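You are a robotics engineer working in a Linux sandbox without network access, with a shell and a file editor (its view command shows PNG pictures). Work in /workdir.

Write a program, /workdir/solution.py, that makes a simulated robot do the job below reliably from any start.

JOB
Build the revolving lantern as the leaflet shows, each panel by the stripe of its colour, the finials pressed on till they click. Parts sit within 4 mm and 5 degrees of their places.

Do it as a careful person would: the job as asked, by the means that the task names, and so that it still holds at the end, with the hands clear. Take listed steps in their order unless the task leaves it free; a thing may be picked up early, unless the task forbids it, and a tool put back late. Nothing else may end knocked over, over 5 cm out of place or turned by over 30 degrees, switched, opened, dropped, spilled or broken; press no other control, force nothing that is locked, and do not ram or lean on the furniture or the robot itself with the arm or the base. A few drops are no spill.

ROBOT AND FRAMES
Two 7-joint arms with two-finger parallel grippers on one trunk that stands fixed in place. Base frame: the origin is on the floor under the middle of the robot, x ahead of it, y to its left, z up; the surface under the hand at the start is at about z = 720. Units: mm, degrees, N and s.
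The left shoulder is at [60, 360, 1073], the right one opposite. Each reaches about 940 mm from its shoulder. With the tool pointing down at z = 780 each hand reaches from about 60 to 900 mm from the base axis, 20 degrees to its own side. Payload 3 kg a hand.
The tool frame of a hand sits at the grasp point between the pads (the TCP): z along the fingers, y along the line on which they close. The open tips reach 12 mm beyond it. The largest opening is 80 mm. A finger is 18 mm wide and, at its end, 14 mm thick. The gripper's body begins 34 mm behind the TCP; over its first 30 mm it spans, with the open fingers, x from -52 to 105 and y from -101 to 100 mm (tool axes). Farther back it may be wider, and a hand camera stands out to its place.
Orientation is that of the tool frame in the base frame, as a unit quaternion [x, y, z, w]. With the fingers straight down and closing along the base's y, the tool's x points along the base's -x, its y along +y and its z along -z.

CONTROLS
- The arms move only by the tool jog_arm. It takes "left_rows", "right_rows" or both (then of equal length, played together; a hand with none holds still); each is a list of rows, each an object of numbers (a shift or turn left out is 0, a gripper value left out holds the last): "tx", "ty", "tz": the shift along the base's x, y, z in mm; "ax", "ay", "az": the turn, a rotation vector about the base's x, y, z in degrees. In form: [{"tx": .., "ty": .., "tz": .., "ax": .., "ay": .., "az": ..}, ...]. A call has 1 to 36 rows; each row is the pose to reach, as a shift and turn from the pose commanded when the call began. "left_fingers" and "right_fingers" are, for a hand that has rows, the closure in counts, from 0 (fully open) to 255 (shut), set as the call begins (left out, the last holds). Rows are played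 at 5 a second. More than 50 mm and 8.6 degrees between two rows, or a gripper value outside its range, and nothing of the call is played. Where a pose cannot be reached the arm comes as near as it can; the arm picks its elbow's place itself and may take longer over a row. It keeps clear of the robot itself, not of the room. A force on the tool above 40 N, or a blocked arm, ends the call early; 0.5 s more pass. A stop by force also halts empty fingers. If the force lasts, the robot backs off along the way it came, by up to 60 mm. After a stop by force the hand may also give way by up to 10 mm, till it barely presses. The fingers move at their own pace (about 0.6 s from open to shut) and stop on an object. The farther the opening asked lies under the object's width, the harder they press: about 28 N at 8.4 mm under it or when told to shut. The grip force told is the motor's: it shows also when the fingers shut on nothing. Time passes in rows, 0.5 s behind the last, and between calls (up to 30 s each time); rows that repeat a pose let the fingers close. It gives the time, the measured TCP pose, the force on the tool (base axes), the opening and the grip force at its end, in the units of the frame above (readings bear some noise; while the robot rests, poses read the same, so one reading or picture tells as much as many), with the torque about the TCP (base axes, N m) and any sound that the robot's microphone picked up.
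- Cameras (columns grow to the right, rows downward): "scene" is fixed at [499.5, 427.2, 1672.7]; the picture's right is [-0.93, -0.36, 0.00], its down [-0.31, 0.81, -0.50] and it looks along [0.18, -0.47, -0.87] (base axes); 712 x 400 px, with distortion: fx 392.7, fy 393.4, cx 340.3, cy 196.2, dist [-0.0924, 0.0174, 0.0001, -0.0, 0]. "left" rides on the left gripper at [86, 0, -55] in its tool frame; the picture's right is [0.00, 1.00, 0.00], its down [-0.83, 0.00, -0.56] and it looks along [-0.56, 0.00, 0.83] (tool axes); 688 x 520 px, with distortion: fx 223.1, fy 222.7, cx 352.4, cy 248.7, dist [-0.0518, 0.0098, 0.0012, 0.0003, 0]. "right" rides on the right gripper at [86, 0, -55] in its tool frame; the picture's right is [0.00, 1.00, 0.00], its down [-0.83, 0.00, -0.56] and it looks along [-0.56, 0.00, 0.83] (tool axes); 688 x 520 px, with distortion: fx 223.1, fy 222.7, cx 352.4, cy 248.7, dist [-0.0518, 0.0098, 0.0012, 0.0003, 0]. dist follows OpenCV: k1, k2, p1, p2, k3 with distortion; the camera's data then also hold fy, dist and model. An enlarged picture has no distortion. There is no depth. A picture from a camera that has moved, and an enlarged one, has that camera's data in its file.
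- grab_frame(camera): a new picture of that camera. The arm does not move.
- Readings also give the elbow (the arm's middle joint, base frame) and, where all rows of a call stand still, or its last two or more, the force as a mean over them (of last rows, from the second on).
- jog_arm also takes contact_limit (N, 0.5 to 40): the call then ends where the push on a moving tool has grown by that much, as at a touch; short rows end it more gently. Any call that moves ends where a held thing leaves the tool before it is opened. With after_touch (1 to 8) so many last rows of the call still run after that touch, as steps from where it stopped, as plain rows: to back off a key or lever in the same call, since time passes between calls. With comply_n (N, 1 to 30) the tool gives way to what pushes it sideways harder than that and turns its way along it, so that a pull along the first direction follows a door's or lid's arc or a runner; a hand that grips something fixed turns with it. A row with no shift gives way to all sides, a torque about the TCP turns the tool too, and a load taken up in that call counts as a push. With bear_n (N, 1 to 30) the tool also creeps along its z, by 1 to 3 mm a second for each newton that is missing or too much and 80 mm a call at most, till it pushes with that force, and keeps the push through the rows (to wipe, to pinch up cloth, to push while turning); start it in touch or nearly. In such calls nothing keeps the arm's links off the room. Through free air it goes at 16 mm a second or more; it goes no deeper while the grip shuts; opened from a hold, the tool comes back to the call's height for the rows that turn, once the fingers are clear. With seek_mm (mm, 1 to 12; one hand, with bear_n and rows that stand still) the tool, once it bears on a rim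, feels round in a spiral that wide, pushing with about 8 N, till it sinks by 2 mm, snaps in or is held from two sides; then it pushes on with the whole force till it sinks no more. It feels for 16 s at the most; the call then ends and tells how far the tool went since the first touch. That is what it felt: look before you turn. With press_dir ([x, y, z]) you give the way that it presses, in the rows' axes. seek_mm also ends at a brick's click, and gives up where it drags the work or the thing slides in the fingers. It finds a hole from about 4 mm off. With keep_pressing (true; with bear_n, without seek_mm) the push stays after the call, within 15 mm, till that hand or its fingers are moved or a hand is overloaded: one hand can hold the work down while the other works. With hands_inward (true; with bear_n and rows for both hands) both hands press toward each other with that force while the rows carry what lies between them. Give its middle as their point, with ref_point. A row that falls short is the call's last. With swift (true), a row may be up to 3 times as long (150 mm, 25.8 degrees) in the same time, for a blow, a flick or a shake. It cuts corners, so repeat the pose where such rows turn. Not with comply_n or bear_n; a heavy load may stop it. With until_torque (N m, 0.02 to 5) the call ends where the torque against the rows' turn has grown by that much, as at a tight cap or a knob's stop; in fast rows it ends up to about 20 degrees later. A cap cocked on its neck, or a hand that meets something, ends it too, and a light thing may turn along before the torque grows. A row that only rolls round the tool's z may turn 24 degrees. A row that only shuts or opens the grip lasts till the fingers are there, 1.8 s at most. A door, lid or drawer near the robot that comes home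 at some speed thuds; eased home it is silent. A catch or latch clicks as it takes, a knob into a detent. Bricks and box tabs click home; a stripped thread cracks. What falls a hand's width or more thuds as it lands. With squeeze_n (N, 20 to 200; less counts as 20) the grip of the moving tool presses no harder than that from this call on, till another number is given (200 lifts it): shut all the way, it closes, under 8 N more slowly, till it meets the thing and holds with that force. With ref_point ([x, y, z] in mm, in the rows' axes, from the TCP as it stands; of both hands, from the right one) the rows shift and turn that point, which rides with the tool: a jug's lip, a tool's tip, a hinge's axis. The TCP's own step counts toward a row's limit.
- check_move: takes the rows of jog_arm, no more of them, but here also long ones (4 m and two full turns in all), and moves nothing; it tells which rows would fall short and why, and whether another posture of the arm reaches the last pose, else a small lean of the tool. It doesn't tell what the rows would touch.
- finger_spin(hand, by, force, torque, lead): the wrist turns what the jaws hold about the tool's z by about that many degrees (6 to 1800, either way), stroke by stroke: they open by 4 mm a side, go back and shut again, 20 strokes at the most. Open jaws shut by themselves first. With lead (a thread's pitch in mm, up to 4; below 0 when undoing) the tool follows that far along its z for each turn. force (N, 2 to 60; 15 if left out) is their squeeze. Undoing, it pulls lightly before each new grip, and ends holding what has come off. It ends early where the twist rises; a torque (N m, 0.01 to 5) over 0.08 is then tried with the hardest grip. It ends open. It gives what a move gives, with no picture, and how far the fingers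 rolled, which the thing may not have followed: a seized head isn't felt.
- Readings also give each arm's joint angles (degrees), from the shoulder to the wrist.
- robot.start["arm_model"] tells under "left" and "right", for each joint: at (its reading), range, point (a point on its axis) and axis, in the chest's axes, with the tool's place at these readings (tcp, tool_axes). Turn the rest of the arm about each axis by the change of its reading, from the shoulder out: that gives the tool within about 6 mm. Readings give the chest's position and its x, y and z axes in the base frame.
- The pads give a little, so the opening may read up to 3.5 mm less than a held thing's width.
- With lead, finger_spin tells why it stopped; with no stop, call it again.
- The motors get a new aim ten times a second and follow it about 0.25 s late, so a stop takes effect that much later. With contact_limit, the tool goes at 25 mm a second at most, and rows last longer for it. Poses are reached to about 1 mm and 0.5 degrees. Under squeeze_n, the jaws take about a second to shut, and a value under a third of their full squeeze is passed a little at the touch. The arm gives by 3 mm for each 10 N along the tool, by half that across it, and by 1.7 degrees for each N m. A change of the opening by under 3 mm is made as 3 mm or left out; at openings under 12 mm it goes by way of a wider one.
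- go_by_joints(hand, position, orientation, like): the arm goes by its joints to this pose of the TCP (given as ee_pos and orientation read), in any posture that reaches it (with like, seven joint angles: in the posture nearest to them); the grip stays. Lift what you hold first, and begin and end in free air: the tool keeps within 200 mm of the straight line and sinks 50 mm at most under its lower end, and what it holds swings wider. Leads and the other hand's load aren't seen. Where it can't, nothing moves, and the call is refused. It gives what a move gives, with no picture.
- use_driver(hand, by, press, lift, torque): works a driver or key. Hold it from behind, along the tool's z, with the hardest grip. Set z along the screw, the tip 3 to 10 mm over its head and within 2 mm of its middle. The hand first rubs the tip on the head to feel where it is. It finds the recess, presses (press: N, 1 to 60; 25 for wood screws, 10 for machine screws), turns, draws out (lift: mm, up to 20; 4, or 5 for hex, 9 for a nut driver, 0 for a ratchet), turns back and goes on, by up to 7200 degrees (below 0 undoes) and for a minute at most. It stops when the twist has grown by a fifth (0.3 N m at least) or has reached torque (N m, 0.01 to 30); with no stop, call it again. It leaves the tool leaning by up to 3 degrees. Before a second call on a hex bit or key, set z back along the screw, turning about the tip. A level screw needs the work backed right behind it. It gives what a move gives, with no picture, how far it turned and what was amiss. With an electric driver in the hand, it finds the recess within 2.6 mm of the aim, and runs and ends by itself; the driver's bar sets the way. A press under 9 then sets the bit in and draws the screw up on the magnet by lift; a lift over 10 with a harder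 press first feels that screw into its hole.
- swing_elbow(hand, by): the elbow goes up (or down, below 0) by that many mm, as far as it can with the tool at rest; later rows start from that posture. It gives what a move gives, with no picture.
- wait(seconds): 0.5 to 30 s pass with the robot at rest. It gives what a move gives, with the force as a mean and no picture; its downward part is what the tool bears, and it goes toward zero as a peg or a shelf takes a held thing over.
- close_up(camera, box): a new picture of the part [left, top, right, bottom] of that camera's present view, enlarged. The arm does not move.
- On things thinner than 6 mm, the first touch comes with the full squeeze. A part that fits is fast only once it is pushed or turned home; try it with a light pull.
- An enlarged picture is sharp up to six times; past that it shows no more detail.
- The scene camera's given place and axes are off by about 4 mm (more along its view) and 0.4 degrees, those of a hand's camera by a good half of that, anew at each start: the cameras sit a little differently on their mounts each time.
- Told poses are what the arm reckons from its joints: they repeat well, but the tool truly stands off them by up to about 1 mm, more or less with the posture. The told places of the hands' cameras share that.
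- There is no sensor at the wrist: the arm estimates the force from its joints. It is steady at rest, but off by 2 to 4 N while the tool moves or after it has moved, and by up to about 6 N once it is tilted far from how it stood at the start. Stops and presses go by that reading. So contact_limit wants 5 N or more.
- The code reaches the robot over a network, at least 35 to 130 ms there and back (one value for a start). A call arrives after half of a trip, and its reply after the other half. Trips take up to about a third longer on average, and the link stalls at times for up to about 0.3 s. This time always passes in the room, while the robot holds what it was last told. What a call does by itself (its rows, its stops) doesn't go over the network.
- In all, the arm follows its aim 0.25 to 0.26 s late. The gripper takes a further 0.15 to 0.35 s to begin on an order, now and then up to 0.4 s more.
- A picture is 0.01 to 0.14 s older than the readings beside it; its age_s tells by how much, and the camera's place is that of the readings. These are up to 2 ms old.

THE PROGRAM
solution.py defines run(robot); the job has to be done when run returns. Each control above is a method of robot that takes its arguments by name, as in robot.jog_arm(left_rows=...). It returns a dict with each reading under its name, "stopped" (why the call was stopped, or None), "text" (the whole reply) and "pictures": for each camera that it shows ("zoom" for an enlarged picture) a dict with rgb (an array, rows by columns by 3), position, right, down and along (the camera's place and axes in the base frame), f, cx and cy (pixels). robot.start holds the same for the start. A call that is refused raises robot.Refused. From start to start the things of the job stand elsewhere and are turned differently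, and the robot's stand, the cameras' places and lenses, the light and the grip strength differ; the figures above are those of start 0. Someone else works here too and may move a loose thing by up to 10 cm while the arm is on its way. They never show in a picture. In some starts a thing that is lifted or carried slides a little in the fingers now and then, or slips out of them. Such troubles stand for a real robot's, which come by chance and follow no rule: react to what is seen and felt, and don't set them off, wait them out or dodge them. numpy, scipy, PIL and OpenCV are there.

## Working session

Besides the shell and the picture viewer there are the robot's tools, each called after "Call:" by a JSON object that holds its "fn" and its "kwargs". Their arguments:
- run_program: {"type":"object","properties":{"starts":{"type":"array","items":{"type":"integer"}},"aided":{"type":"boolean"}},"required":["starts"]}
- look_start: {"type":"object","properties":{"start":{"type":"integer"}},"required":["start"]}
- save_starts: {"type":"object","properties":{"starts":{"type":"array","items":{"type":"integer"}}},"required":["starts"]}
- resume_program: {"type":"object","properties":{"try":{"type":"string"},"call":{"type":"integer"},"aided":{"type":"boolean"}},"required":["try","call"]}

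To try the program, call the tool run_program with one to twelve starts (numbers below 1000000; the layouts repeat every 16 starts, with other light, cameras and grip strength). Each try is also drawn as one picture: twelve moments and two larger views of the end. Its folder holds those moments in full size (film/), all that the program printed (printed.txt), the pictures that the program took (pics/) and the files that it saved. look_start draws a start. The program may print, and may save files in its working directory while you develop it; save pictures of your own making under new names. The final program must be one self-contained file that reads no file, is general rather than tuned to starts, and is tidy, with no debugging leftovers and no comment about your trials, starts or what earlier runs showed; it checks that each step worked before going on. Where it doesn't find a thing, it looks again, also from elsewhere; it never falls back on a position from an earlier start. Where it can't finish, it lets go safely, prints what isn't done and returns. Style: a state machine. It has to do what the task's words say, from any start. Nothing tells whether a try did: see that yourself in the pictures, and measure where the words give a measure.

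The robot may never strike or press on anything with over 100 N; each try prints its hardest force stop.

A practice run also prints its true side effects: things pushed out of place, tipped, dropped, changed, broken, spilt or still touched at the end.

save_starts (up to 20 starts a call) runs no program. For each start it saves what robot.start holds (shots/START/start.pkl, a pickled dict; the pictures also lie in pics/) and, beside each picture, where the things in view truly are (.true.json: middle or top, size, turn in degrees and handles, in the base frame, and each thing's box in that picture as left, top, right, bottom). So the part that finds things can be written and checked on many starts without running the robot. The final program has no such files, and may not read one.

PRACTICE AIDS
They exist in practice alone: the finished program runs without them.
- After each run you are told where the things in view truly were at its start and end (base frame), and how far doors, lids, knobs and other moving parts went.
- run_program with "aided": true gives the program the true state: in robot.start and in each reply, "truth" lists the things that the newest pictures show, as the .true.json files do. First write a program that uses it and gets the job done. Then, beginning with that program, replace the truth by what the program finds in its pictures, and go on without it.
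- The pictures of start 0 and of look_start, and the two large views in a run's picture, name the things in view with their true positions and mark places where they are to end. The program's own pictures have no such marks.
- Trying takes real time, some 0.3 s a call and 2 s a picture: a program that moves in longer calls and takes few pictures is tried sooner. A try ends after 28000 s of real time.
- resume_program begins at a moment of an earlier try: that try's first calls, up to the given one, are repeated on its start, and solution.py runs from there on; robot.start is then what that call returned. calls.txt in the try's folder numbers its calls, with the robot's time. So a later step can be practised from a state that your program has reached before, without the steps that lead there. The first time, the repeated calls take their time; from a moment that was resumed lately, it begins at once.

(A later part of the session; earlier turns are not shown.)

Call:
{"fn": "run_program", "kwargs": {"starts": [44,45,46,47,48,49,50,51,52,53,54,55]}}

```text
start 44: the program ran to its end; ended at 916 s after 540 calls; force stops 0; side effects: none; picture: runs/022_start44/film.png
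truly, at the start (base frame, mm): lantern post middle [615.0, 170.0, 811.0], turned -90.0 degrees; red lantern panel middle [782.0, -405.0, 791.0], turned -90.0 degrees; lantern post middle [615.0, 120.0, 811.0], turned -90.0 degrees; yellow lantern panel middle [717.0, -405.0, 791.0], turned -90.0 degrees; lantern post middle [615.0, 70.0, 811.0], turned -90.0 degrees; red lantern panel middle [717.0, -542.0, 791.0], turned -90.0 degrees; lantern post middle [615.0, 20.0, 811.0], turned -90.0 degrees; yellow lantern panel middle [782.0, -542.0, 791.0], turned -90.0 degrees; battery tea light middle [562.0, -120.0, 749.0], turned 178.0 degrees; battery tea light middle [548.0, -239.0, 744.0], turned -28.0 degrees; lantern spindle middle [615.0, 220.0, 791.0], turned -90.0 degrees; carp carousel middle [838.0, -402.0, 766.0], turned -161.0 degrees; lantern crown middle [760.0, 90.0, 744.0], turned -90.0 degrees; gilt finial middle [637.0, -118.0, 741.0], turned -148.0 degrees; gilt finial middle [610.0, -150.0, 744.0], turned -90.0 degrees; gilt finial middle [649.0, -222.0, 741.0], turned 175.0 degrees
truly, at the end (base frame, mm): lantern post middle [702.0, -238.0, 819.0], turned -90.0 degrees; red lantern panel middle [818.0, -180.0, 819.0], turned 90.0 degrees; lantern post middle [818.0, -238.0, 819.0], turned 180.0 degrees; yellow lantern panel middle [761.0, -237.0, 819.0], turned 0.0 degrees; lantern post middle [818.0, -122.0, 819.0], turned -179.0 degrees; red lantern panel middle [703.0, -180.0, 819.0], turned 90.0 degrees; lantern post middle [702.0, -122.0, 819.0], turned -90.0 degrees; yellow lantern panel middle [761.0, -122.0, 819.0], turned 0.0 degrees; battery tea light middle [760.0, -149.0, 771.0], turned 169.0 degrees; battery tea light middle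 [761.0, -211.0, 771.0], turned -173.0 degrees; lantern spindle middle [760.0, -180.0, 798.0], turned -59.0 degrees; carp carousel middle [759.0, -180.0, 838.0], turned -145.0 degrees; lantern crown middle [759.0, -179.0, 884.0], turned 180.0 degrees; gilt finial middle [818.0, -238.0, 901.0], turned -101.0 degrees; gilt finial middle [818.0, -123.0, 901.0], turned -93.0 degrees; gilt finial middle [702.0, -122.0, 901.0], turned 4.0 degrees
The lantern is built.

start 45: the program ran to its end; ended at 972 s after 593 calls; force stops 0; side effects: none; picture: runs/022_start45/film.png
truly, at the start (base frame, mm): lantern post middle [665.0, 270.0, 811.0], turned -90.0 degrees; red lantern panel middle [832.0, -305.0, 791.0], turned -90.0 degrees; lantern post middle [665.0, 220.0, 811.0], turned -90.0 degrees; yellow lantern panel middle [767.0, -305.0, 791.0], turned -90.0 degrees; lantern post middle [665.0, 170.0, 811.0], turned -90.0 degrees; red lantern panel middle [767.0, -442.0, 791.0], turned -90.0 degrees; lantern post middle [665.0, 120.0, 811.0], turned -90.0 degrees; yellow lantern panel middle [832.0, -442.0, 791.0], turned -90.0 degrees; battery tea light middle [617.0, -514.0, 743.0], turned -23.0 degrees; battery tea light middle [591.0, -291.0, 742.0], turned -6.0 degrees; lantern spindle middle [665.0, 320.0, 791.0], turned -90.0 degrees; carp carousel middle [708.0, -426.0, 766.0], turned 14.0 degrees; lantern crown middle [810.0, 190.0, 744.0], turned -90.0 degrees; gilt finial middle [661.0, -11.0, 741.0], turned -101.0 degrees; gilt finial middle [684.0, -47.0, 741.0], turned -163.0 degrees; gilt finial middle [660.0, -110.0, 744.0], turned -90.0 degrees
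truly, at the end (base frame, mm): lantern post middle [751.0, -138.0, 819.0], turned -90.0 degrees; red lantern panel middle [751.0, -81.0, 819.0], turned -90.0 degrees; lantern post middle [750.0, -23.0, 819.0], turned 0.0 degrees; yellow lantern panel middle [808.0, -23.0, 819.0], turned -180.0 degrees; lantern post middle [867.0, -138.0, 819.0], turned -180.0 degrees; red lantern panel middle [866.0, -80.0, 819.0], turned -90.0 degrees; lantern post middle [866.0, -22.0, 819.0], turned -180.0 degrees; yellow lantern panel middle [809.0, -137.0, 819.0], turned 0.0 degrees; battery tea light middle [808.0, -50.0, 771.0], turned 7.0 degrees; lantern spindle middle [809.0, -81.0, 798.0], turned -77.0 degrees; carp carousel middle [808.0, -81.0, 838.0], turned 39.0 degrees; lantern crown middle [808.0, -81.0, 884.0], turned -90.0 degrees; gilt finial middle [750.0, -23.0, 901.0], turned -167.0 degrees; gilt finial middle [867.0, -138.0, 901.0], turned -166.0 degrees; gilt finial middle [866.0, -22.0, 901.0], turned -93.0 degrees; gilt finial middle [751.0, -138.0, 901.0], turned -114.0 degrees
Trouble: a finial has slipped out of the fingers.
The lantern is built.

start 46: the program ran to its end; ended at 1036 s after 561 calls; force stops 0; side effects: none; picture: runs/022_start46/film.png
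truly, at the start (base frame, mm): lantern post middle [665.0, 170.0, 811.0], turned -90.0 degrees; red lantern panel middle [832.0, -405.0, 791.0], turned -90.0 degrees; lantern post middle [665.0, 120.0, 811.0], turned -90.0 degrees; yellow lantern panel middle [767.0, -405.0, 791.0], turned -90.0 degrees; lantern post middle [665.0, 70.0, 811.0], turned -90.0 degrees; red lantern panel middle [767.0, -542.0, 791.0], turned -90.0 degrees; lantern post middle [665.0, 20.0, 811.0], turned -90.0 degrees; yellow lantern panel middle [832.0, -542.0, 791.0], turned -90.0 degrees; battery tea light middle [718.0, -402.0, 749.0], turned 44.0 degrees; battery tea light middle [693.0, -625.0, 737.0], turned -16.0 degrees; lantern spindle middle [665.0, 220.0, 791.0], turned -90.0 degrees; carp carousel middle [590.0, -440.0, 761.0], turned -172.0 degrees; lantern crown middle [810.0, 90.0, 744.0], turned -90.0 degrees; gilt finial middle [661.0, -85.0, 741.0], turned -128.0 degrees; gilt finial middle [707.0, -135.0, 741.0], turned -65.0 degrees; gilt finial middle [694.0, -259.0, 741.0], turned -104.0 degrees
truly, at the end (base frame, mm): lantern post middle [750.0, -239.0, 819.0], turned -90.0 degrees; red lantern panel middle [750.0, -181.0, 819.0], turned 90.0 degrees; lantern post middle [750.0, -124.0, 819.0], turned -180.0 degrees; yellow lantern panel middle [807.0, -124.0, 819.0], turned 0.0 degrees; lantern post middle [866.0, -124.0, 819.0], turned -180.0 degrees; red lantern panel middle [865.0, -181.0, 819.0], turned -90.0 degrees; lantern post middle [866.0, -239.0, 819.0], turned -180.0 degrees; yellow lantern panel middle [807.0, -238.0, 819.0], turned 0.0 degrees; battery tea light middle [807.0, -211.0, 771.0], turned 71.0 degrees; battery tea light middle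 [808.0, -151.0, 771.0], turned 113.0 degrees; lantern spindle middle [808.0, -181.0, 798.0], turned -69.0 degrees; carp carousel middle [808.0, -181.0, 838.0], turned -151.0 degrees; lantern crown middle [808.0, -182.0, 884.0], turned -90.0 degrees; gilt finial middle [750.0, -239.0, 901.0], turned -178.0 degrees; gilt finial middle [750.0, -124.0, 901.0], turned 81.0 degrees; gilt finial middle [866.0, -239.0, 901.0], turned 163.0 degrees
The lantern is built.

start 47: the program ran to its end; ended at 950 s after 550 calls; force stops 0; side effects: none; picture: runs/022_start47/film.png
truly, at the start (base frame, mm): lantern post middle [665.0, 270.0, 811.0], turned -90.0 degrees; red lantern panel middle [832.0, -305.0, 791.0], turned -90.0 degrees; lantern post middle [665.0, 220.0, 811.0], turned -90.0 degrees; yellow lantern panel middle [767.0, -305.0, 791.0], turned -90.0 degrees; lantern post middle [665.0, 170.0, 811.0], turned -90.0 degrees; red lantern panel middle [767.0, -442.0, 791.0], turned -90.0 degrees; lantern post middle [665.0, 120.0, 811.0], turned -90.0 degrees; yellow lantern panel middle [832.0, -442.0, 791.0], turned -90.0 degrees; battery tea light middle [638.0, -217.0, 749.0], turned -88.0 degrees; battery tea light middle [850.0, -533.0, 737.0], turned -2.0 degrees; lantern spindle middle [665.0, 320.0, 791.0], turned -90.0 degrees; carp carousel middle [701.0, -536.0, 754.0], turned 130.0 degrees; lantern crown middle [810.0, 190.0, 744.0], turned -90.0 degrees; gilt finial middle [699.0, 17.0, 741.0], turned -137.0 degrees; gilt finial middle [658.0, -2.0, 741.0], turned 172.0 degrees; gilt finial middle [660.0, -110.0, 744.0], turned -90.0 degrees
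truly, at the end (base frame, mm): lantern post middle [751.0, -139.0, 819.0], turned -90.0 degrees; red lantern panel middle [751.0, -81.0, 819.0], turned -90.0 degrees; lantern post middle [751.0, -24.0, 819.0], turned 0.0 degrees; yellow lantern panel middle [808.0, -24.0, 819.0], turned 180.0 degrees; lantern post middle [867.0, -139.0, 819.0], turned 180.0 degrees; red lantern panel middle [866.0, -82.0, 819.0], turned -90.0 degrees; lantern post middle [867.0, -24.0, 819.0], turned 180.0 degrees; yellow lantern panel middle [808.0, -138.0, 819.0], turned 0.0 degrees; battery tea light middle [809.0, -51.0, 771.0], turned -82.0 degrees; battery tea light middle [809.0, -111.0, 771.0], turned -29.0 degrees; lantern spindle middle [809.0, -81.0, 798.0], turned -78.0 degrees; carp carousel middle [809.0, -81.0, 838.0], turned 166.0 degrees; lantern crown middle [808.0, -81.0, 884.0], turned -90.0 degrees; gilt finial middle [751.0, -139.0, 901.0], turned -79.0 degrees; gilt finial middle [751.0, -24.0, 901.0], turned 149.0 degrees; gilt finial middle [867.0, -24.0, 901.0], turned -98.0 degrees
The lantern is built.

start 48: the program ran to its end; ended at 1057 s after 560 calls; force stops 0; side effects: none; picture: runs/022_start48/film.png
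truly, at the start (base frame, mm): lantern post middle [615.0, 270.0, 811.0], turned -90.0 degrees; red lantern panel middle [782.0, -305.0, 791.0], turned -90.0 degrees; lantern post middle [615.0, 220.0, 811.0], turned -90.0 degrees; yellow lantern panel middle [717.0, -305.0, 791.0], turned -90.0 degrees; lantern post middle [615.0, 170.0, 811.0], turned -90.0 degrees; red lantern panel middle [717.0, -442.0, 791.0], turned -90.0 degrees; lantern post middle [615.0, 120.0, 811.0], turned -90.0 degrees; yellow lantern panel middle [782.0, -442.0, 791.0], turned -90.0 degrees; battery tea light middle [841.0, -489.0, 749.0], turned 145.0 degrees; battery tea light middle [825.0, -193.0, 749.0], turned 1.0 degrees; lantern spindle middle [615.0, 320.0, 791.0], turned -90.0 degrees; carp carousel middle [644.0, -349.0, 766.0], turned -46.0 degrees; lantern crown middle [760.0, 190.0, 744.0], turned -90.0 degrees; gilt finial middle [651.0, -37.0, 741.0], turned -137.0 degrees; gilt finial middle [648.0, -72.0, 741.0], turned 176.0 degrees; gilt finial middle [610.0, -110.0, 744.0], turned -90.0 degrees
truly, at the end (base frame, mm): lantern post middle [702.0, -137.0, 819.0], turned -91.0 degrees; red lantern panel middle [702.0, -79.0, 819.0], turned -90.0 degrees; lantern post middle [702.0, -22.0, 819.0], turned 0.0 degrees; yellow lantern panel middle [760.0, -21.0, 819.0], turned 180.0 degrees; lantern post middle [818.0, -22.0, 819.0], turned -178.0 degrees; red lantern panel middle [818.0, -79.0, 819.0], turned -90.0 degrees; lantern post middle [818.0, -138.0, 819.0], turned 180.0 degrees; yellow lantern panel middle [761.0, -137.0, 819.0], turned 0.0 degrees; battery tea light middle [760.0, -111.0, 771.0], turned 22.0 degrees; battery tea light middle [760.0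, -49.0, 771.0], turned 78.0 degrees; lantern spindle middle [760.0, -80.0, 798.0], turned -74.0 degrees; carp carousel middle [759.0, -80.0, 838.0], turned -32.0 degrees; lantern crown middle [760.0, -80.0, 884.0], turned -91.0 degrees; gilt finial middle [702.0, -22.0, 901.0], turned 160.0 degrees; gilt finial middle [703.0, -137.0, 901.0], turned 3.0 degrees; gilt finial middle [818.0, -22.0, 901.0], turned -98.0 degrees
Trouble: a finial has slipped out of the fingers.
The lantern is built.

start 49: the program ran to its end; ended at 902 s after 540 calls; force stops 0; side effects: none; picture: runs/022_start49/film.png
truly, at the start (base frame, mm): lantern post middle [665.0, 220.0, 811.0], turned -90.0 degrees; red lantern panel middle [832.0, -355.0, 791.0], turned -90.0 degrees; lantern post middle [665.0, 170.0, 811.0], turned -90.0 degrees; yellow lantern panel middle [767.0, -355.0, 791.0], turned -90.0 degrees; lantern post middle [665.0, 120.0, 811.0], turned -90.0 degrees; red lantern panel middle [767.0, -492.0, 791.0], turned -90.0 degrees; lantern post middle [665.0, 70.0, 811.0], turned -90.0 degrees; yellow lantern panel middle [832.0, -492.0, 791.0], turned -90.0 degrees; battery tea light middle [814.0, -265.0, 749.0], turned 46.0 degrees; battery tea light middle [595.0, -443.0, 743.0], turned 162.0 degrees; lantern spindle middle [665.0, 270.0, 791.0], turned -90.0 degrees; carp carousel middle [614.0, -295.0, 766.0], turned -5.0 degrees; lantern crown middle [810.0, 140.0, 744.0], turned -90.0 degrees; gilt finial middle [660.0, -40.0, 744.0], turned -90.0 degrees; gilt finial middle [665.0, -117.0, 741.0], turned 85.0 degrees; gilt finial middle [660.0, -160.0, 744.0], turned -90.0 degrees
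truly, at the end (base frame, mm): lantern post middle [751.0, -188.0, 819.0], turned -90.0 degrees; red lantern panel middle [751.0, -130.0, 819.0], turned -90.0 degrees; lantern post middle [867.0, -187.0, 819.0], turned -180.0 degrees; yellow lantern panel middle [807.0, -73.0, 819.0], turned -180.0 degrees; lantern post middle [750.0, -73.0, 819.0], turned -180.0 degrees; red lantern panel middle [866.0, -130.0, 819.0], turned -90.0 degrees; lantern post middle [866.0, -72.0, 819.0], turned -180.0 degrees; yellow lantern panel middle [808.0, -187.0, 819.0], turned 0.0 degrees; battery tea light middle [809.0, -160.0, 771.0], turned -13.0 degrees; lantern spindle middle [809.0, -130.0, 798.0], turned -91.0 degrees; carp carousel middle [808.0, -130.0, 838.0], turned 12.0 degrees; lantern crown middle [808.0, -130.0, 884.0], turned -90.0 degrees; gilt finial middle [750.0, -73.0, 901.0], turned -77.0 degrees; gilt finial middle [751.0, -188.0, 901.0], turned 155.0 degrees; gilt finial middle [866.0, -72.0, 901.0], turned -78.0 degrees; gilt finial middle [867.0, -187.0, 901.0], turned -83.0 degrees
The lantern is built.

start 50: the program ran to its end; ended at 958 s after 572 calls; force stops 0; side effects: none; picture: runs/022_start50/film.png
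truly, at the start (base frame, mm): lantern post middle [615.0, 370.0, 811.0], turned -90.0 degrees; red lantern panel middle [782.0, -205.0, 791.0], turned -90.0 degrees; lantern post middle [615.0, 320.0, 811.0], turned -90.0 degrees; yellow lantern panel middle [717.0, -205.0, 791.0], turned -90.0 degrees; lantern post middle [615.0, 270.0, 811.0], turned -90.0 degrees; red lantern panel middle [717.0, -342.0, 791.0], turned -90.0 degrees; lantern post middle [615.0, 220.0, 811.0], turned -90.0 degrees; yellow lantern panel middle [782.0, -342.0, 791.0], turned -90.0 degrees; battery tea light middle [611.0, -416.0, 743.0], turned 86.0 degrees; battery tea light middle [594.0, -292.0, 749.0], turned -70.0 degrees; lantern spindle middle [615.0, 420.0, 791.0], turned -90.0 degrees; carp carousel middle [635.0, -128.0, 766.0], turned -1.0 degrees; lantern crown middle [760.0, 290.0, 744.0], turned -90.0 degrees; gilt finial middle [637.0, 85.0, 741.0], turned 134.0 degrees; gilt finial middle [610.0, 50.0, 744.0], turned -90.0 degrees; gilt finial middle [653.0, 18.0, 741.0], turned 160.0 degrees
truly, at the end (base frame, mm): lantern post middle [700.0, -37.0, 819.0], turned -90.0 degrees; red lantern panel middle [700.0, 21.0, 819.0], turned -90.0 degrees; lantern post middle [816.0, 77.0, 819.0], turned 0.0 degrees; yellow lantern panel middle [757.0, 77.0, 819.0], turned 180.0 degrees; lantern post middle [700.0, 78.0, 819.0], turned 0.0 degrees; red lantern panel middle [816.0, 20.0, 819.0], turned -90.0 degrees; lantern post middle [816.0, -38.0, 819.0], turned 180.0 degrees; yellow lantern panel middle [757.0, -37.0, 819.0], turned 180.0 degrees; battery tea light middle [758.0, 50.0, 771.0], turned -48.0 degrees; lantern spindle middle [758.0, 20.0, 798.0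], turned -75.0 degrees; carp carousel middle [758.0, 19.0, 838.0], turned 9.0 degrees; lantern crown middle [758.0, 20.0, 884.0], turned -91.0 degrees; gilt finial middle [700.0, -37.0, 901.0], turned 156.0 degrees; gilt finial middle [816.0, 77.0, 901.0], turned -82.0 degrees; gilt finial middle [816.0, -38.0, 901.0], turned 76.0 degrees; gilt finial middle [700.0, 78.0, 901.0], turned -159.0 degrees
Trouble: a crown has slipped out of the fingers.
The lantern is built.

start 51: the program ran to its end; ended at 583 s after 210 calls; force stops 0; side effects: none; picture: runs/022_start51/film.png
truly, at the start (base frame, mm): lantern post middle [665.0, 270.0, 811.0], turned -90.0 degrees; red lantern panel middle [832.0, -305.0, 791.0], turned -90.0 degrees; lantern post middle [665.0, 220.0, 811.0], turned -90.0 degrees; yellow lantern panel middle [767.0, -305.0, 791.0], turned -90.0 degrees; lantern post middle [665.0, 170.0, 811.0], turned -90.0 degrees; red lantern panel middle [767.0, -442.0, 791.0], turned -90.0 degrees; lantern post middle [665.0, 120.0, 811.0], turned -90.0 degrees; yellow lantern panel middle [832.0, -442.0, 791.0], turned -90.0 degrees; battery tea light middle [886.0, -260.0, 749.0], turned 8.0 degrees; battery tea light middle [915.0, -482.0, 749.0], turned -155.0 degrees; lantern spindle middle [665.0, 320.0, 791.0], turned -90.0 degrees; carp carousel middle [635.0, -457.0, 766.0], turned -55.0 degrees; lantern crown middle [810.0, 190.0, 744.0], turned -90.0 degrees; gilt finial middle [696.0, 24.0, 741.0], turned 133.0 degrees; gilt finial middle [690.0, -31.0, 741.0], turned -167.0 degrees; gilt finial middle [681.0, -120.0, 741.0], turned -166.0 degrees
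truly, at the end (base frame, mm): lantern post middle [665.0, 270.0, 811.0], turned -90.0 degrees; red lantern panel middle [778.0, -257.0, 788.0], turned 90.0 degrees; lantern post middle [665.0, 220.0, 811.0], turned -90.0 degrees; yellow lantern panel middle [761.0, -305.0, 791.0], turned -90.0 degrees; lantern post middle [665.0, 170.0, 811.0], turned -90.0 degrees; red lantern panel middle [761.0, -442.0, 791.0], turned -90.0 degrees; lantern post middle [665.0, 120.0, 811.0], turned -90.0 degrees; yellow lantern panel middle [778.0, -493.0, 788.0], turned 89.0 degrees; battery tea light middle [770.0, -50.0, 771.0], turned -43.0 degrees; battery tea light middle [915.0, -482.0, 749.0], turned -155.0 degrees; lantern spindle middle [665.0, 320.0, 791.0], turned -90.0 degrees; carp carousel middle [635.0, -457.0, 766.0], turned -55.0 degrees; lantern crown middle [810.0, 190.0, 744.0], turned -90.0 degrees; gilt finial middle [628.0, -240.0, 744.0], turned 166.0 degrees; gilt finial middle [628.0, -72.0, 744.0], turned -160.0 degrees; gilt finial middle [628.0, 49.0, 744.0], turned -163.0 degrees
Trouble: no tea light can be brought to its place.
Trouble: no tea light can be brought to its place.
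Trouble: the fingers met something on the way to a tea light.
Not in place: tea light, spindle, carousel, post, post, post, post, red panel, yellow panel, yellow panel, red panel, crown, finial, finial, finial, finial.

start 52: the program ran to its end; ended at 977 s after 556 calls; force stops 0; side effects: none; picture: runs/022_start52/film.png
truly, at the start (base frame, mm): lantern post middle [615.0, 170.0, 811.0], turned -90.0 degrees; red lantern panel middle [782.0, -405.0, 791.0], turned -90.0 degrees; lantern post middle [615.0, 120.0, 811.0], turned -90.0 degrees; yellow lantern panel middle [717.0, -405.0, 791.0], turned -90.0 degrees; lantern post middle [615.0, 70.0, 811.0], turned -90.0 degrees; red lantern panel middle [717.0, -542.0, 791.0], turned -90.0 degrees; lantern post middle [615.0, 20.0, 811.0], turned -90.0 degrees; yellow lantern panel middle [782.0, -542.0, 791.0], turned -90.0 degrees; battery tea light middle [832.0, -421.0, 749.0], turned 36.0 degrees; battery tea light middle [696.0, -626.0, 737.0], turned 173.0 degrees; lantern spindle middle [615.0, 220.0, 791.0], turned -90.0 degrees; carp carousel middle [627.0, -342.0, 766.0], turned -83.0 degrees; lantern crown middle [760.0, 90.0, 744.0], turned -90.0 degrees; gilt finial middle [610.0, -90.0, 744.0], turned -90.0 degrees; gilt finial middle [610.0, -150.0, 744.0], turned -90.0 degrees; gilt finial middle [640.0, -192.0, 741.0], turned 117.0 degrees
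truly, at the end (base frame, mm): lantern post middle [702.0, -122.0, 819.0], turned -90.0 degrees; red lantern panel middle [703.0, -180.0, 819.0], turned -90.0 degrees; lantern post middle [818.0, -238.0, 819.0], turned -180.0 degrees; yellow lantern panel middle [761.0, -237.0, 819.0], turned 0.0 degrees; lantern post middle [818.0, -122.0, 819.0], turned -179.0 degrees; red lantern panel middle [819.0, -180.0, 819.0], turned 90.0 degrees; lantern post middle [703.0, -238.0, 819.0], turned -90.0 degrees; yellow lantern panel middle [761.0, -123.0, 819.0], turned 0.0 degrees; battery tea light middle [760.0, -211.0, 771.0], turned 16.0 degrees; battery tea light middle [760.0, -149.0, 771.0], turned 101.0 degrees; lantern spindle middle [760.0, -180.0, 798.0], turned -61.0 degrees; carp carousel middle [760.0, -179.0, 838.0], turned -73.0 degrees; lantern crown middle [760.0, -179.0, 884.0], turned 180.0 degrees; gilt finial middle [818.0, -238.0, 901.0], turned -93.0 degrees; gilt finial middle [818.0, -122.0, 901.0], turned -94.0 degrees; gilt finial middle [702.0, -122.0, 901.0], turned 174.0 degrees
Trouble: a finial has slipped out of the fingers.
The lantern is built.

start 53: the program ran to its end; ended at 1105 s after 617 calls; force stops 0; side effects: none; picture: runs/022_start53/film.png
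truly, at the start (base frame, mm): lantern post middle [665.0, 170.0, 811.0], turned -90.0 degrees; red lantern panel middle [832.0, -405.0, 791.0], turned -90.0 degrees; lantern post middle [665.0, 120.0, 811.0], turned -90.0 degrees; yellow lantern panel middle [767.0, -405.0, 791.0], turned -90.0 degrees; lantern post middle [665.0, 70.0, 811.0], turned -90.0 degrees; red lantern panel middle [767.0, -542.0, 791.0], turned -90.0 degrees; lantern post middle [665.0, 20.0, 811.0], turned -90.0 degrees; yellow lantern panel middle [832.0, -542.0, 791.0], turned -90.0 degrees; battery tea light middle [588.0, -459.0, 737.0], turned 42.0 degrees; battery tea light middle [899.0, -432.0, 749.0], turned 109.0 degrees; lantern spindle middle [665.0, 220.0, 791.0], turned -90.0 degrees; carp carousel middle [700.0, -565.0, 766.0], turned 77.0 degrees; lantern crown middle [810.0, 90.0, 744.0], turned -90.0 degrees; gilt finial middle [673.0, -137.0, 741.0], turned -117.0 degrees; gilt finial middle [686.0, -196.0, 741.0], turned -146.0 degrees; gilt finial middle [699.0, -226.0, 741.0], turned 102.0 degrees
truly, at the end (base frame, mm): lantern post middle [752.0, -238.0, 819.0], turned -90.0 degrees; red lantern panel middle [868.0, -182.0, 819.0], turned 90.0 degrees; lantern post middle [868.0, -239.0, 819.0], turned 180.0 degrees; yellow lantern panel middle [809.0, -124.0, 819.0], turned 0.0 degrees; lantern post middle [868.0, -124.0, 819.0], turned -90.0 degrees; red lantern panel middle [752.0, -181.0, 819.0], turned 90.0 degrees; lantern post middle [752.0, -123.0, 819.0], turned -90.0 degrees; yellow lantern panel middle [809.0, -238.0, 819.0], turned 0.0 degrees; battery tea light middle [810.0, -211.0, 771.0], turned 118.0 degrees; lantern spindle middle [811.0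, -181.0, 798.0], turned -105.0 degrees; carp carousel middle [810.0, -181.0, 838.0], turned 100.0 degrees; lantern crown middle [810.0, -182.0, 884.0], turned -90.0 degrees; gilt finial middle [752.0, -123.0, 901.0], turned -166.0 degrees; gilt finial middle [868.0, -239.0, 901.0], turned 134.0 degrees; gilt finial middle [752.0, -238.0, 901.0], turned 134.0 degrees; gilt finial middle [868.0, -124.0, 901.0], turned 121.0 degrees
Trouble: a post has slipped out of the fingers.
The lantern is built.

start 54: the program ran to its end; ended at 957 s after 564 calls; force stops 0; side effects: none; picture: runs/022_start54/film.png
truly, at the start (base frame, mm): lantern post middle [665.0, 220.0, 811.0], turned -90.0 degrees; red lantern panel middle [832.0, -355.0, 791.0], turned -90.0 degrees; lantern post middle [665.0, 170.0, 811.0], turned -90.0 degrees; yellow lantern panel middle [767.0, -355.0, 791.0], turned -90.0 degrees; lantern post middle [665.0, 120.0, 811.0], turned -90.0 degrees; red lantern panel middle [767.0, -492.0, 791.0], turned -90.0 degrees; lantern post middle [665.0, 70.0, 811.0], turned -90.0 degrees; yellow lantern panel middle [832.0, -492.0, 791.0], turned -90.0 degrees; battery tea light middle [649.0, -518.0, 749.0], turned 78.0 degrees; battery tea light middle [596.0, -171.0, 743.0], turned 168.0 degrees; lantern spindle middle [665.0, 270.0, 791.0], turned -90.0 degrees; carp carousel middle [898.0, -436.0, 766.0], turned -44.0 degrees; lantern crown middle [810.0, 140.0, 744.0], turned -90.0 degrees; gilt finial middle [660.0, -40.0, 744.0], turned -90.0 degrees; gilt finial middle [705.0, -124.0, 741.0], turned 121.0 degrees; gilt finial middle [660.0, -160.0, 744.0], turned -90.0 degrees
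truly, at the end (base frame, mm): lantern post middle [751.0, -187.0, 819.0], turned -90.0 degrees; red lantern panel middle [751.0, -129.0, 819.0], turned -90.0 degrees; lantern post middle [751.0, -72.0, 819.0], turned 0.0 degrees; yellow lantern panel middle [808.0, -73.0, 819.0], turned 180.0 degrees; lantern post middle [867.0, -187.0, 819.0], turned 180.0 degrees; red lantern panel middle [866.0, -129.0, 819.0], turned -90.0 degrees; lantern post middle [867.0, -72.0, 819.0], turned 180.0 degrees; yellow lantern panel middle [808.0, -186.0, 819.0], turned 0.0 degrees; battery tea light middle [809.0, -160.0, 771.0], turned 121.0 degrees; lantern spindle middle [809.0, -130.0, 798.0], turned -87.0 degrees; carp carousel middle [808.0, -130.0, 838.0], turned -15.0 degrees; lantern crown middle [809.0, -130.0, 884.0], turned -91.0 degrees; gilt finial middle [867.0, -72.0, 901.0], turned -116.0 degrees; gilt finial middle [751.0, -72.0, 901.0], turned 176.0 degrees; gilt finial middle [751.0, -187.0, 901.0], turned -92.0 degrees; gilt finial middle [867.0, -187.0, 901.0], turned -172.0 degrees
The lantern is built.

start 55: the program ran to its end; ended at 1400 s after 952 calls; force stops 0; side effects: none; picture: runs/022_start55/film.png
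truly, at the start (base frame, mm): lantern post middle [615.0, 270.0, 811.0], turned -90.0 degrees; red lantern panel middle [782.0, -305.0, 791.0], turned -90.0 degrees; lantern post middle [615.0, 220.0, 811.0], turned -90.0 degrees; yellow lantern panel middle [717.0, -305.0, 791.0], turned -90.0 degrees; lantern post middle [615.0, 170.0, 811.0], turned -90.0 degrees; red lantern panel middle [717.0, -442.0, 791.0], turned -90.0 degrees; lantern post middle [615.0, 120.0, 811.0], turned -90.0 degrees; yellow lantern panel middle [782.0, -442.0, 791.0], turned -90.0 degrees; battery tea light middle [571.0, 66.0, 749.0], turned -75.0 degrees; battery tea light middle [835.0, -358.0, 749.0], turned 132.0 degrees; lantern spindle middle [615.0, 320.0, 791.0], turned -90.0 degrees; carp carousel middle [566.0, -509.0, 761.0], turned -76.0 degrees; lantern crown middle [760.0, 190.0, 744.0], turned -90.0 degrees; gilt finial middle [639.0, 13.0, 741.0], turned 105.0 degrees; gilt finial middle [635.0, -54.0, 741.0], turned 59.0 degrees; gilt finial middle [610.0, -110.0, 744.0], turned -90.0 degrees
truly, at the end (base frame, mm): lantern post middle [700.0, -137.0, 819.0], turned -90.0 degrees; red lantern panel middle [701.0, -79.0, 819.0], turned -91.0 degrees; lantern post middle [816.0, -137.0, 819.0], turned -179.0 degrees; yellow lantern panel middle [759.0, -22.0, 819.0], turned 180.0 degrees; lantern post middle [701.0, -21.0, 819.0], turned 0.0 degrees; red lantern panel middle [817.0, -79.0, 819.0], turned -91.0 degrees; lantern post middle [817.0, -21.0, 819.0], turned -180.0 degrees; yellow lantern panel middle [758.0, -138.0, 819.0], turned 0.0 degrees; battery tea light middle [759.0, -48.0, 771.0], turned -80.0 degrees; lantern spindle middle [759.0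, -79.0, 798.0], turned -73.0 degrees; carp carousel middle [758.0, -79.0, 838.0], turned -47.0 degrees; lantern crown middle [758.0, -78.0, 884.0], turned -90.0 degrees; gilt finial middle [700.0, -137.0, 901.0], turned -30.0 degrees; gilt finial middle [701.0, -21.0, 901.0], turned -108.0 degrees; gilt finial middle [817.0, -21.0, 901.0], turned -99.0 degrees; gilt finial middle [816.0, -137.0, 901.0], turned 128.0 degrees
Trouble: a finial has slipped out of the fingers.
Trouble: a yellow panel doesn't sit in its place.
Trouble: a yellow panel doesn't sit in its place.
Trouble: a yellow panel doesn't sit in its place.
Trouble: a yellow panel doesn't go into its seat.
Trouble: a yellow panel doesn't go into its seat.
Trouble: a yellow panel doesn't go into its seat.
The lantern is built.
```

```bash
cd /workdir && python dev/sum.py 022 | cut -c1-260 | head -60; cat runs/022_start51/log.txt | grep -v "^.*find" | cut -c1-220 | tail -70
```

```text
== 022_start44 end t=916 real=1601 cpu=137
   #44 task finial [-123.9 61.9 8.2] tilt 88 right c20.2 to [-182.1 -130.6 3.6] tilt 19
  #402 task crown [ -0.2 270.2 11.4] tilt 0 right c2.2 to [ -0.2 -0.3 148. ] tilt 0
     #424 enter depth -1.36 F [-0.7 -1.8 2.5]
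  #512 task finial [-162.6 118.8 13.4] tilt 0 right c0.4 to [-58.4 -57.7 156. ] tilt 0
     #537 push way [ 1.3 -0.2 -0. ] yaw 0.20
     #540 PRINT The lantern is built.
   tasks 21 snaps 4 max off 2.8 turned 3.2 min q 0.45
== 022_start45 end t=972 real=1740 cpu=150
   #64 task finial [-108.3 -100.8 8.6] tilt 86 right c15.8 to [-122. -180.2 3. ] tilt 14
      #74 jog_arm stopped=stopped in row 2 (right hand): the held thing left the tool; the comma heard=None
     #74 PRINT Trouble: a finial has slipped out of the fingers.
     #86 found finial [-170.6 -196. 6.5] tilt 87 q 0.82
   #95 task finial [-170.6 -196. 6.5] tilt 87 right c19.4 to [-182. -10.2 2.1] tilt 8
   #107 task base [ 0.1 0. 14. ] tilt 0 right c1.6 to [-44. 0. 0.] tilt 0
     #112 push off [-54.8 0. 4.7] way [-43.4 -0.5 -0. ] F [8.2 1.2 5.3]
  #327 task red panel [ -43.6 -362.1 59. ] tilt 2 right c9.0 to [19. -0.5 28. ] tilt 0
     #354 gauge q 0.57 fq 0.78 own [-4.9 -1. -0.2 0.2 -1.1 0.3] whole [ 0.4 0.7 0.5 -0.1]
  #382 task yellow panel [ 20.6 -362.3 59. ] tilt 1 right c2.6 to [-39.4 -58.2 28.4] tilt 0
     #385 confirm quality 0.41 moved [ 0.1 0. -0.3]
  #464 task finial [-181.4 -150.6 13.4] tilt 0 right c1.7 to [ 19.1 57.6 155.5] tilt 0
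     #485 enter depth 0.01 F [-0.7 -0.7 0.4]
     #498 enter depth 0.06 F [-1.2 -0.3 0.6]
  #559 task finial [-180.7 -10.3 13. ] tilt 0 right c0.5 to [-96.3 -58.6 155.2] tilt 0
     #570 gauge q 0.75 fq 0.68 own [-4.2 -0.6 5.2 2.1 -2.4 -0.2] whole [-1.3 0.2 0.9 0.2]
     #583 push way [38.3 0.3 -0. ] yaw -0.05
     #592 push way [ 0.9 -0.3 -0. ] yaw 0.28
     #593 PRINT The lantern is built.
   tasks 23 snaps 4 max off 3.4 turned 3.2 min q 0.50
== 022_start46 end t=1036 real=1764 cpu=168
   #42 task finial [-115.9 -79.6 8.2] tilt 88 right c20.2 to [-182.6 -160.3 3.6] tilt 19
   #54 task finial [-149.5 95. 7.8] tilt 89 right c21.2 to [-182.2 69.7 3.6] tilt 19
   #77 task finial [-83.9 147.6 9.4] tilt 87 left c21.9 to [-71.7 399.6 3.7] tilt 19
   #89 task base [ 0.1 -0.1 14. ] tilt 0 right c0.9 to [-44. 0. 0.] tilt 0
     #95 push off [-55.7 -0.4 3.8] way [-44. -0.1 -0. ] F [ 7.1 -1.1 2.5]
  #125 task tea light [ -92.1 -222.4 16.5] tilt 0 right c4.3 to [-42.5 -32.1 22.4] tilt 0
     #136 gauge q 0.44 fq 0.66 own [ 0.4 0. -0.8 0.9 0.5 0.2] whole [ 0.3 0.1 -0.2 -0. ]
  #517 task finial [-185.3 69. 13.1] tilt 0 right c0.5 to [-99.6 -61. 154.8] tilt 0
     #543 push way [42.1 1.2 -0. ] yaw -0.07
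     #552 push way [3.9 0.6 0. ] yaw 0.27
     #560 push way [1.3 0.4 0. ] yaw 0.17
     #561 PRINT The lantern is built.
   tasks 23 snaps 4 max off 3.2 turned 3.1 min q 0.44
== 022_start47 end t=950 real=1711 cpu=144
   #63 task finial [-111. 97.1 8.3] tilt 88 right c20.1 to [-182.6 -280.2 3.7] tilt 19
   #75 task base [ 0. -0. 14.] tilt 0 right c1.6 to [-44. 0. 0.] tilt 0
     #80 push off [-54. -0.3 1.9] way [-43.6 0.4 -0. ] F [ 6.5 -0.2 5.5]
  #86 task tea light [-172.2 -137. 16.6] tilt 0 right c1.7 to [-39.7 29.5 22.2] tilt 0
     #110 unblock
   #110 task tea light [ 40. -453.6 4.8] tilt 0 right c18.5 to [-182.6 -140.2 1. ] tilt 0
  #304 task red panel [ -43.4 -362.5 59.8] tilt 2 right c8.8 to [18.7 -1. 27.6] tilt 0
     #331 inspect off 3.56 turned 1.71 at [53.8 -0.1 26.2]
  #509 task finial [-184.7 -282.8 13. ] tilt 0 right c0.4 to [-97.3 -59.5 155.9] tilt 0
     #532 push way [39.9 1.8 -0. ] yaw 0.44
     #541 push way [ 2.3 1.2 -0. ] yaw 0.18
     #549 push way [ 0.9 1.1 -0. ] yaw 0.09
     #550 PRINT The lantern is built.
   tasks 23 snaps 4 max off 3.6 turned 4.4 min q 0.48
== 022_start48 end t=1057 real=2028 cpu=328
  #54 task finial [-110. 8.6 9.8] tilt 88 left c9.1 to [-169.8 -90.6 9. ] tilt 87
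#13 elbow by 20.23 left 5.84
#29 site drag 0 worst inf
#29 site drag 15 worst inf
#29 site drag 30 worst 14.30
#29 site drag 44 worst 7.65
#29 site drag 58 worst 5.11
#29 task finial [-114.1  104.     8.2] tilt 85 right c11.2 to [-182.5 -160.3    2.1] tilt 8 z [ 2.2  2.7 -9.4] [ 5.9 -5.9 -5.4] t=33 real=190 cpu=37
#32 confirm quality 0.67 moved [-0.8 -1.6  1.1]
#34 grip width 16.50 off [0.4 0.1 0.6]
   #38 jog_arm stopped=stopped in row 6 (right hand): the force on the tool changed by as muc heard=None
#41 aside finial [-182.1 -161.7   13.6] tilt 0 q 0.64 off [ 0.2 -1.2 -1. ]
#41 task finial [-129.5  -40.3    8.4] tilt 85 left c12.9 to [-182.4  129.7    2.1] tilt 8 z [ 0.4 -3.5 -9.4] [ 5.9  5.9 -5.4] t=90 real=271 cpu=50
#44 confirm quality 0.64 moved [0.  0.6 1.3]
#46 grip width 16.50 off [ 0.3 -0.3  0.2]
#53 aside finial [-182.   128.4   13.5] tilt 0 q 0.62 off [ 0.2 -1.4 -1.1]
#53 task finial [-120.5   48.6    8.4] tilt 87 left c15.4 to [-182.5    9.7    2.9] tilt 14 z [ 0.3 -3.  -9.5] [ 5.9  5.9 -5.6] t=130 real=353 cpu=64
#55 confirm quality 0.71 moved [0.1 1.  1.4]
#57 grip width 16.50 off [ 0.  -0.  -0.2]
#64 aside finial [-181.7    7.6   13.3] tilt 0 q 0.63 off [ 0.6 -2.2 -2.1]
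#64 task finial [-110.9  -80.3    8.4] tilt 88 right c10.8 to [-170.1 -230.3    9. ] tilt 87 z [  0.2  -0.4 -10. ] [ -0.5   0.  -10. ] t=165 real=414 cpu=74
#67 confirm quality 0.81 moved [-0.7 -0.6  1.5]
#69 grip width 24.60 off [-0.5  0.2 -0.4]
#76 aside finial [-181.6 -230.9    9.5] tilt 87 q 0.84 off [ 0.9 -0.8  0. ]
#76 task finial [-181.6 -230.9    9.5] tilt 87 right c10.7 to [-182.6 -230.3    2. ] tilt 8 z [ 7.3 -0.2 -6.8] [ 5.3  0.  -8.5] t=201 real=477 cpu=82
#79 confirm quality 0.85 moved [ 0.3 -2.1  0.7]
#81 grip width 16.20 off [ 0.6 -0.2 -0.6]
#85 elbow by 39.56 left 5.35
#90 aside finial [-183.7 -230.2   12.7] tilt 0 q 0.85 off [-1.4  0.2 -1.8]
#90 task base [ 0.  -0.1 14. ] tilt 0 right c1.6 to [-44.   0.   0.] tilt 0 z [ 3.4  0.1 -9.4] [ 3.4  0.1 -9.4] t=242 real=526 cpu=83
#92 elbow by 41.10 left 4.75
#93 confirm quality 0.72 moved [-0.3 -0.4  0.1]
#96 push off [-54.9   0.2   1.7] way [-43.7   0.4  -0. ] F [8.5 1.  4.9]
#102 unblock
#102 task yellow panel [  21.9 -363.3   59.6] tilt 2 right c5.6 to [ -12.8 -412.9    1.5] tilt 12 z [ -0.3   0.  -10. ] [ 2.1  0.  -9.8] t=264 real=713 cpu=142
#104 confirm quality 0.46 moved [ 0.6  1.4 -0.6]
#106 grip width 2.40 off [ 0.2  0.3 -0.1]
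#122 found red panel [ -49.  -363.1   56.8] tilt 5 q 0.73
#131 found yellow panel [ -31.2 -414.4   56.4] tilt 19 q 0.66
#131 unblock
#131 task red panel [  22.3 -225.7   59.5] tilt 2 right c5.5 to [ -12.6 -175.2    1.5] tilt 12 z [ -0.3   0.  -10. ] [ 2.1  0.  -9.8] t=338 real=935 cpu=264
#133 confirm quality 0.53 moved [-0.1 -0.5 -0.1]
#135 grip width 2.40 off [-0.1 -0.4 -0.4]
#151 elbow by 20.89 left 6.99
#153 found red panel [ -30.7 -177.1   54.4] tilt 19 q 0.69
#162 found yellow panel [ -48.  -225.8   57. ] tilt 5 q 0.72
#162 task tea light [  76.4 -181.    16. ] tilt 0 right c9.0 to [-40.7  30.   22.1] tilt 0 z [ 4.2  0.1 -9.1] [ 2.7 -3.2 -9.1] t=420 real=1059 cpu=296
#164 confirm quality 0.69 moved [0.3 0.4 0.5]
#166 grip width 33.20 off [-0.2  0.2 -0.3]
#172 gauge q 0.62 fq 0.77 own [ 1.4 -0.2 -0.8 -1.   0.5 -0.6] whole [ 0.7 -1.1  0.8 -0.3]
#175 gauge q 0.56 fq 0.78 own [ 0.  -0.1 -0.2 -0.  -0.1 -0.1] whole [ 0.1 -0.1  0.1  0.1]
#178 lined off [-0.2  0.   1.1] turn [0.2 0.1 0. ]
#181 gauge q 0.54 fq 0.78 own [-0.6 -0.   0.2 -0.  -0.7  0. ] whole [-0.   0.2  0.1 -0. ]
#181 enter depth 5.00 F [1.  0.  0.6]
#182 lower left [ 0.3 -0.2  0.3]
#186 gauge q 0.81 fq 0.79 own [ 0.5 -0.4 -0.3 -0.4 -1.1  0.4] whole [-0.3  0.2  0.   0. ]
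#186 inspect off 1.16 turned 0.85 at [ 1.2 30.3 22.3]
#186 unblock
#186 PRINT Trouble: no tea light can be brought to its place.
#186 recover
#196 found tea light [ 105.8 -402.8   15.8] tilt 0 q 0.80
#196 unblock
#196 PRINT Trouble: no tea light can be brought to its place.
#196 recover
#205 found tea light [ 106.1 -402.8   16.2] tilt 0 q 0.79
#205 task tea light [ 106.1 -402.8   16.2] tilt 0 right c16.0 to [-40.7 -32.9  23.2] tilt 0 z [ 3.9 -1.7 -9.1] [-1.4  4.  -9.1] t=557 real=1544 cpu=612
#207 confirm quality 0.68 moved [-0.5 -0.3  0.4]
#208 PRINT Trouble: the fingers met something on the way to a tea light.
#208 finish
#210 PRINT Not in place: tea light, spindle, carousel, post, post, post, post, red panel, yellow panel, yellow panel, red panel, crown, finial, finial, finial, finial.
end t=582 real=1566 cpu=613
```

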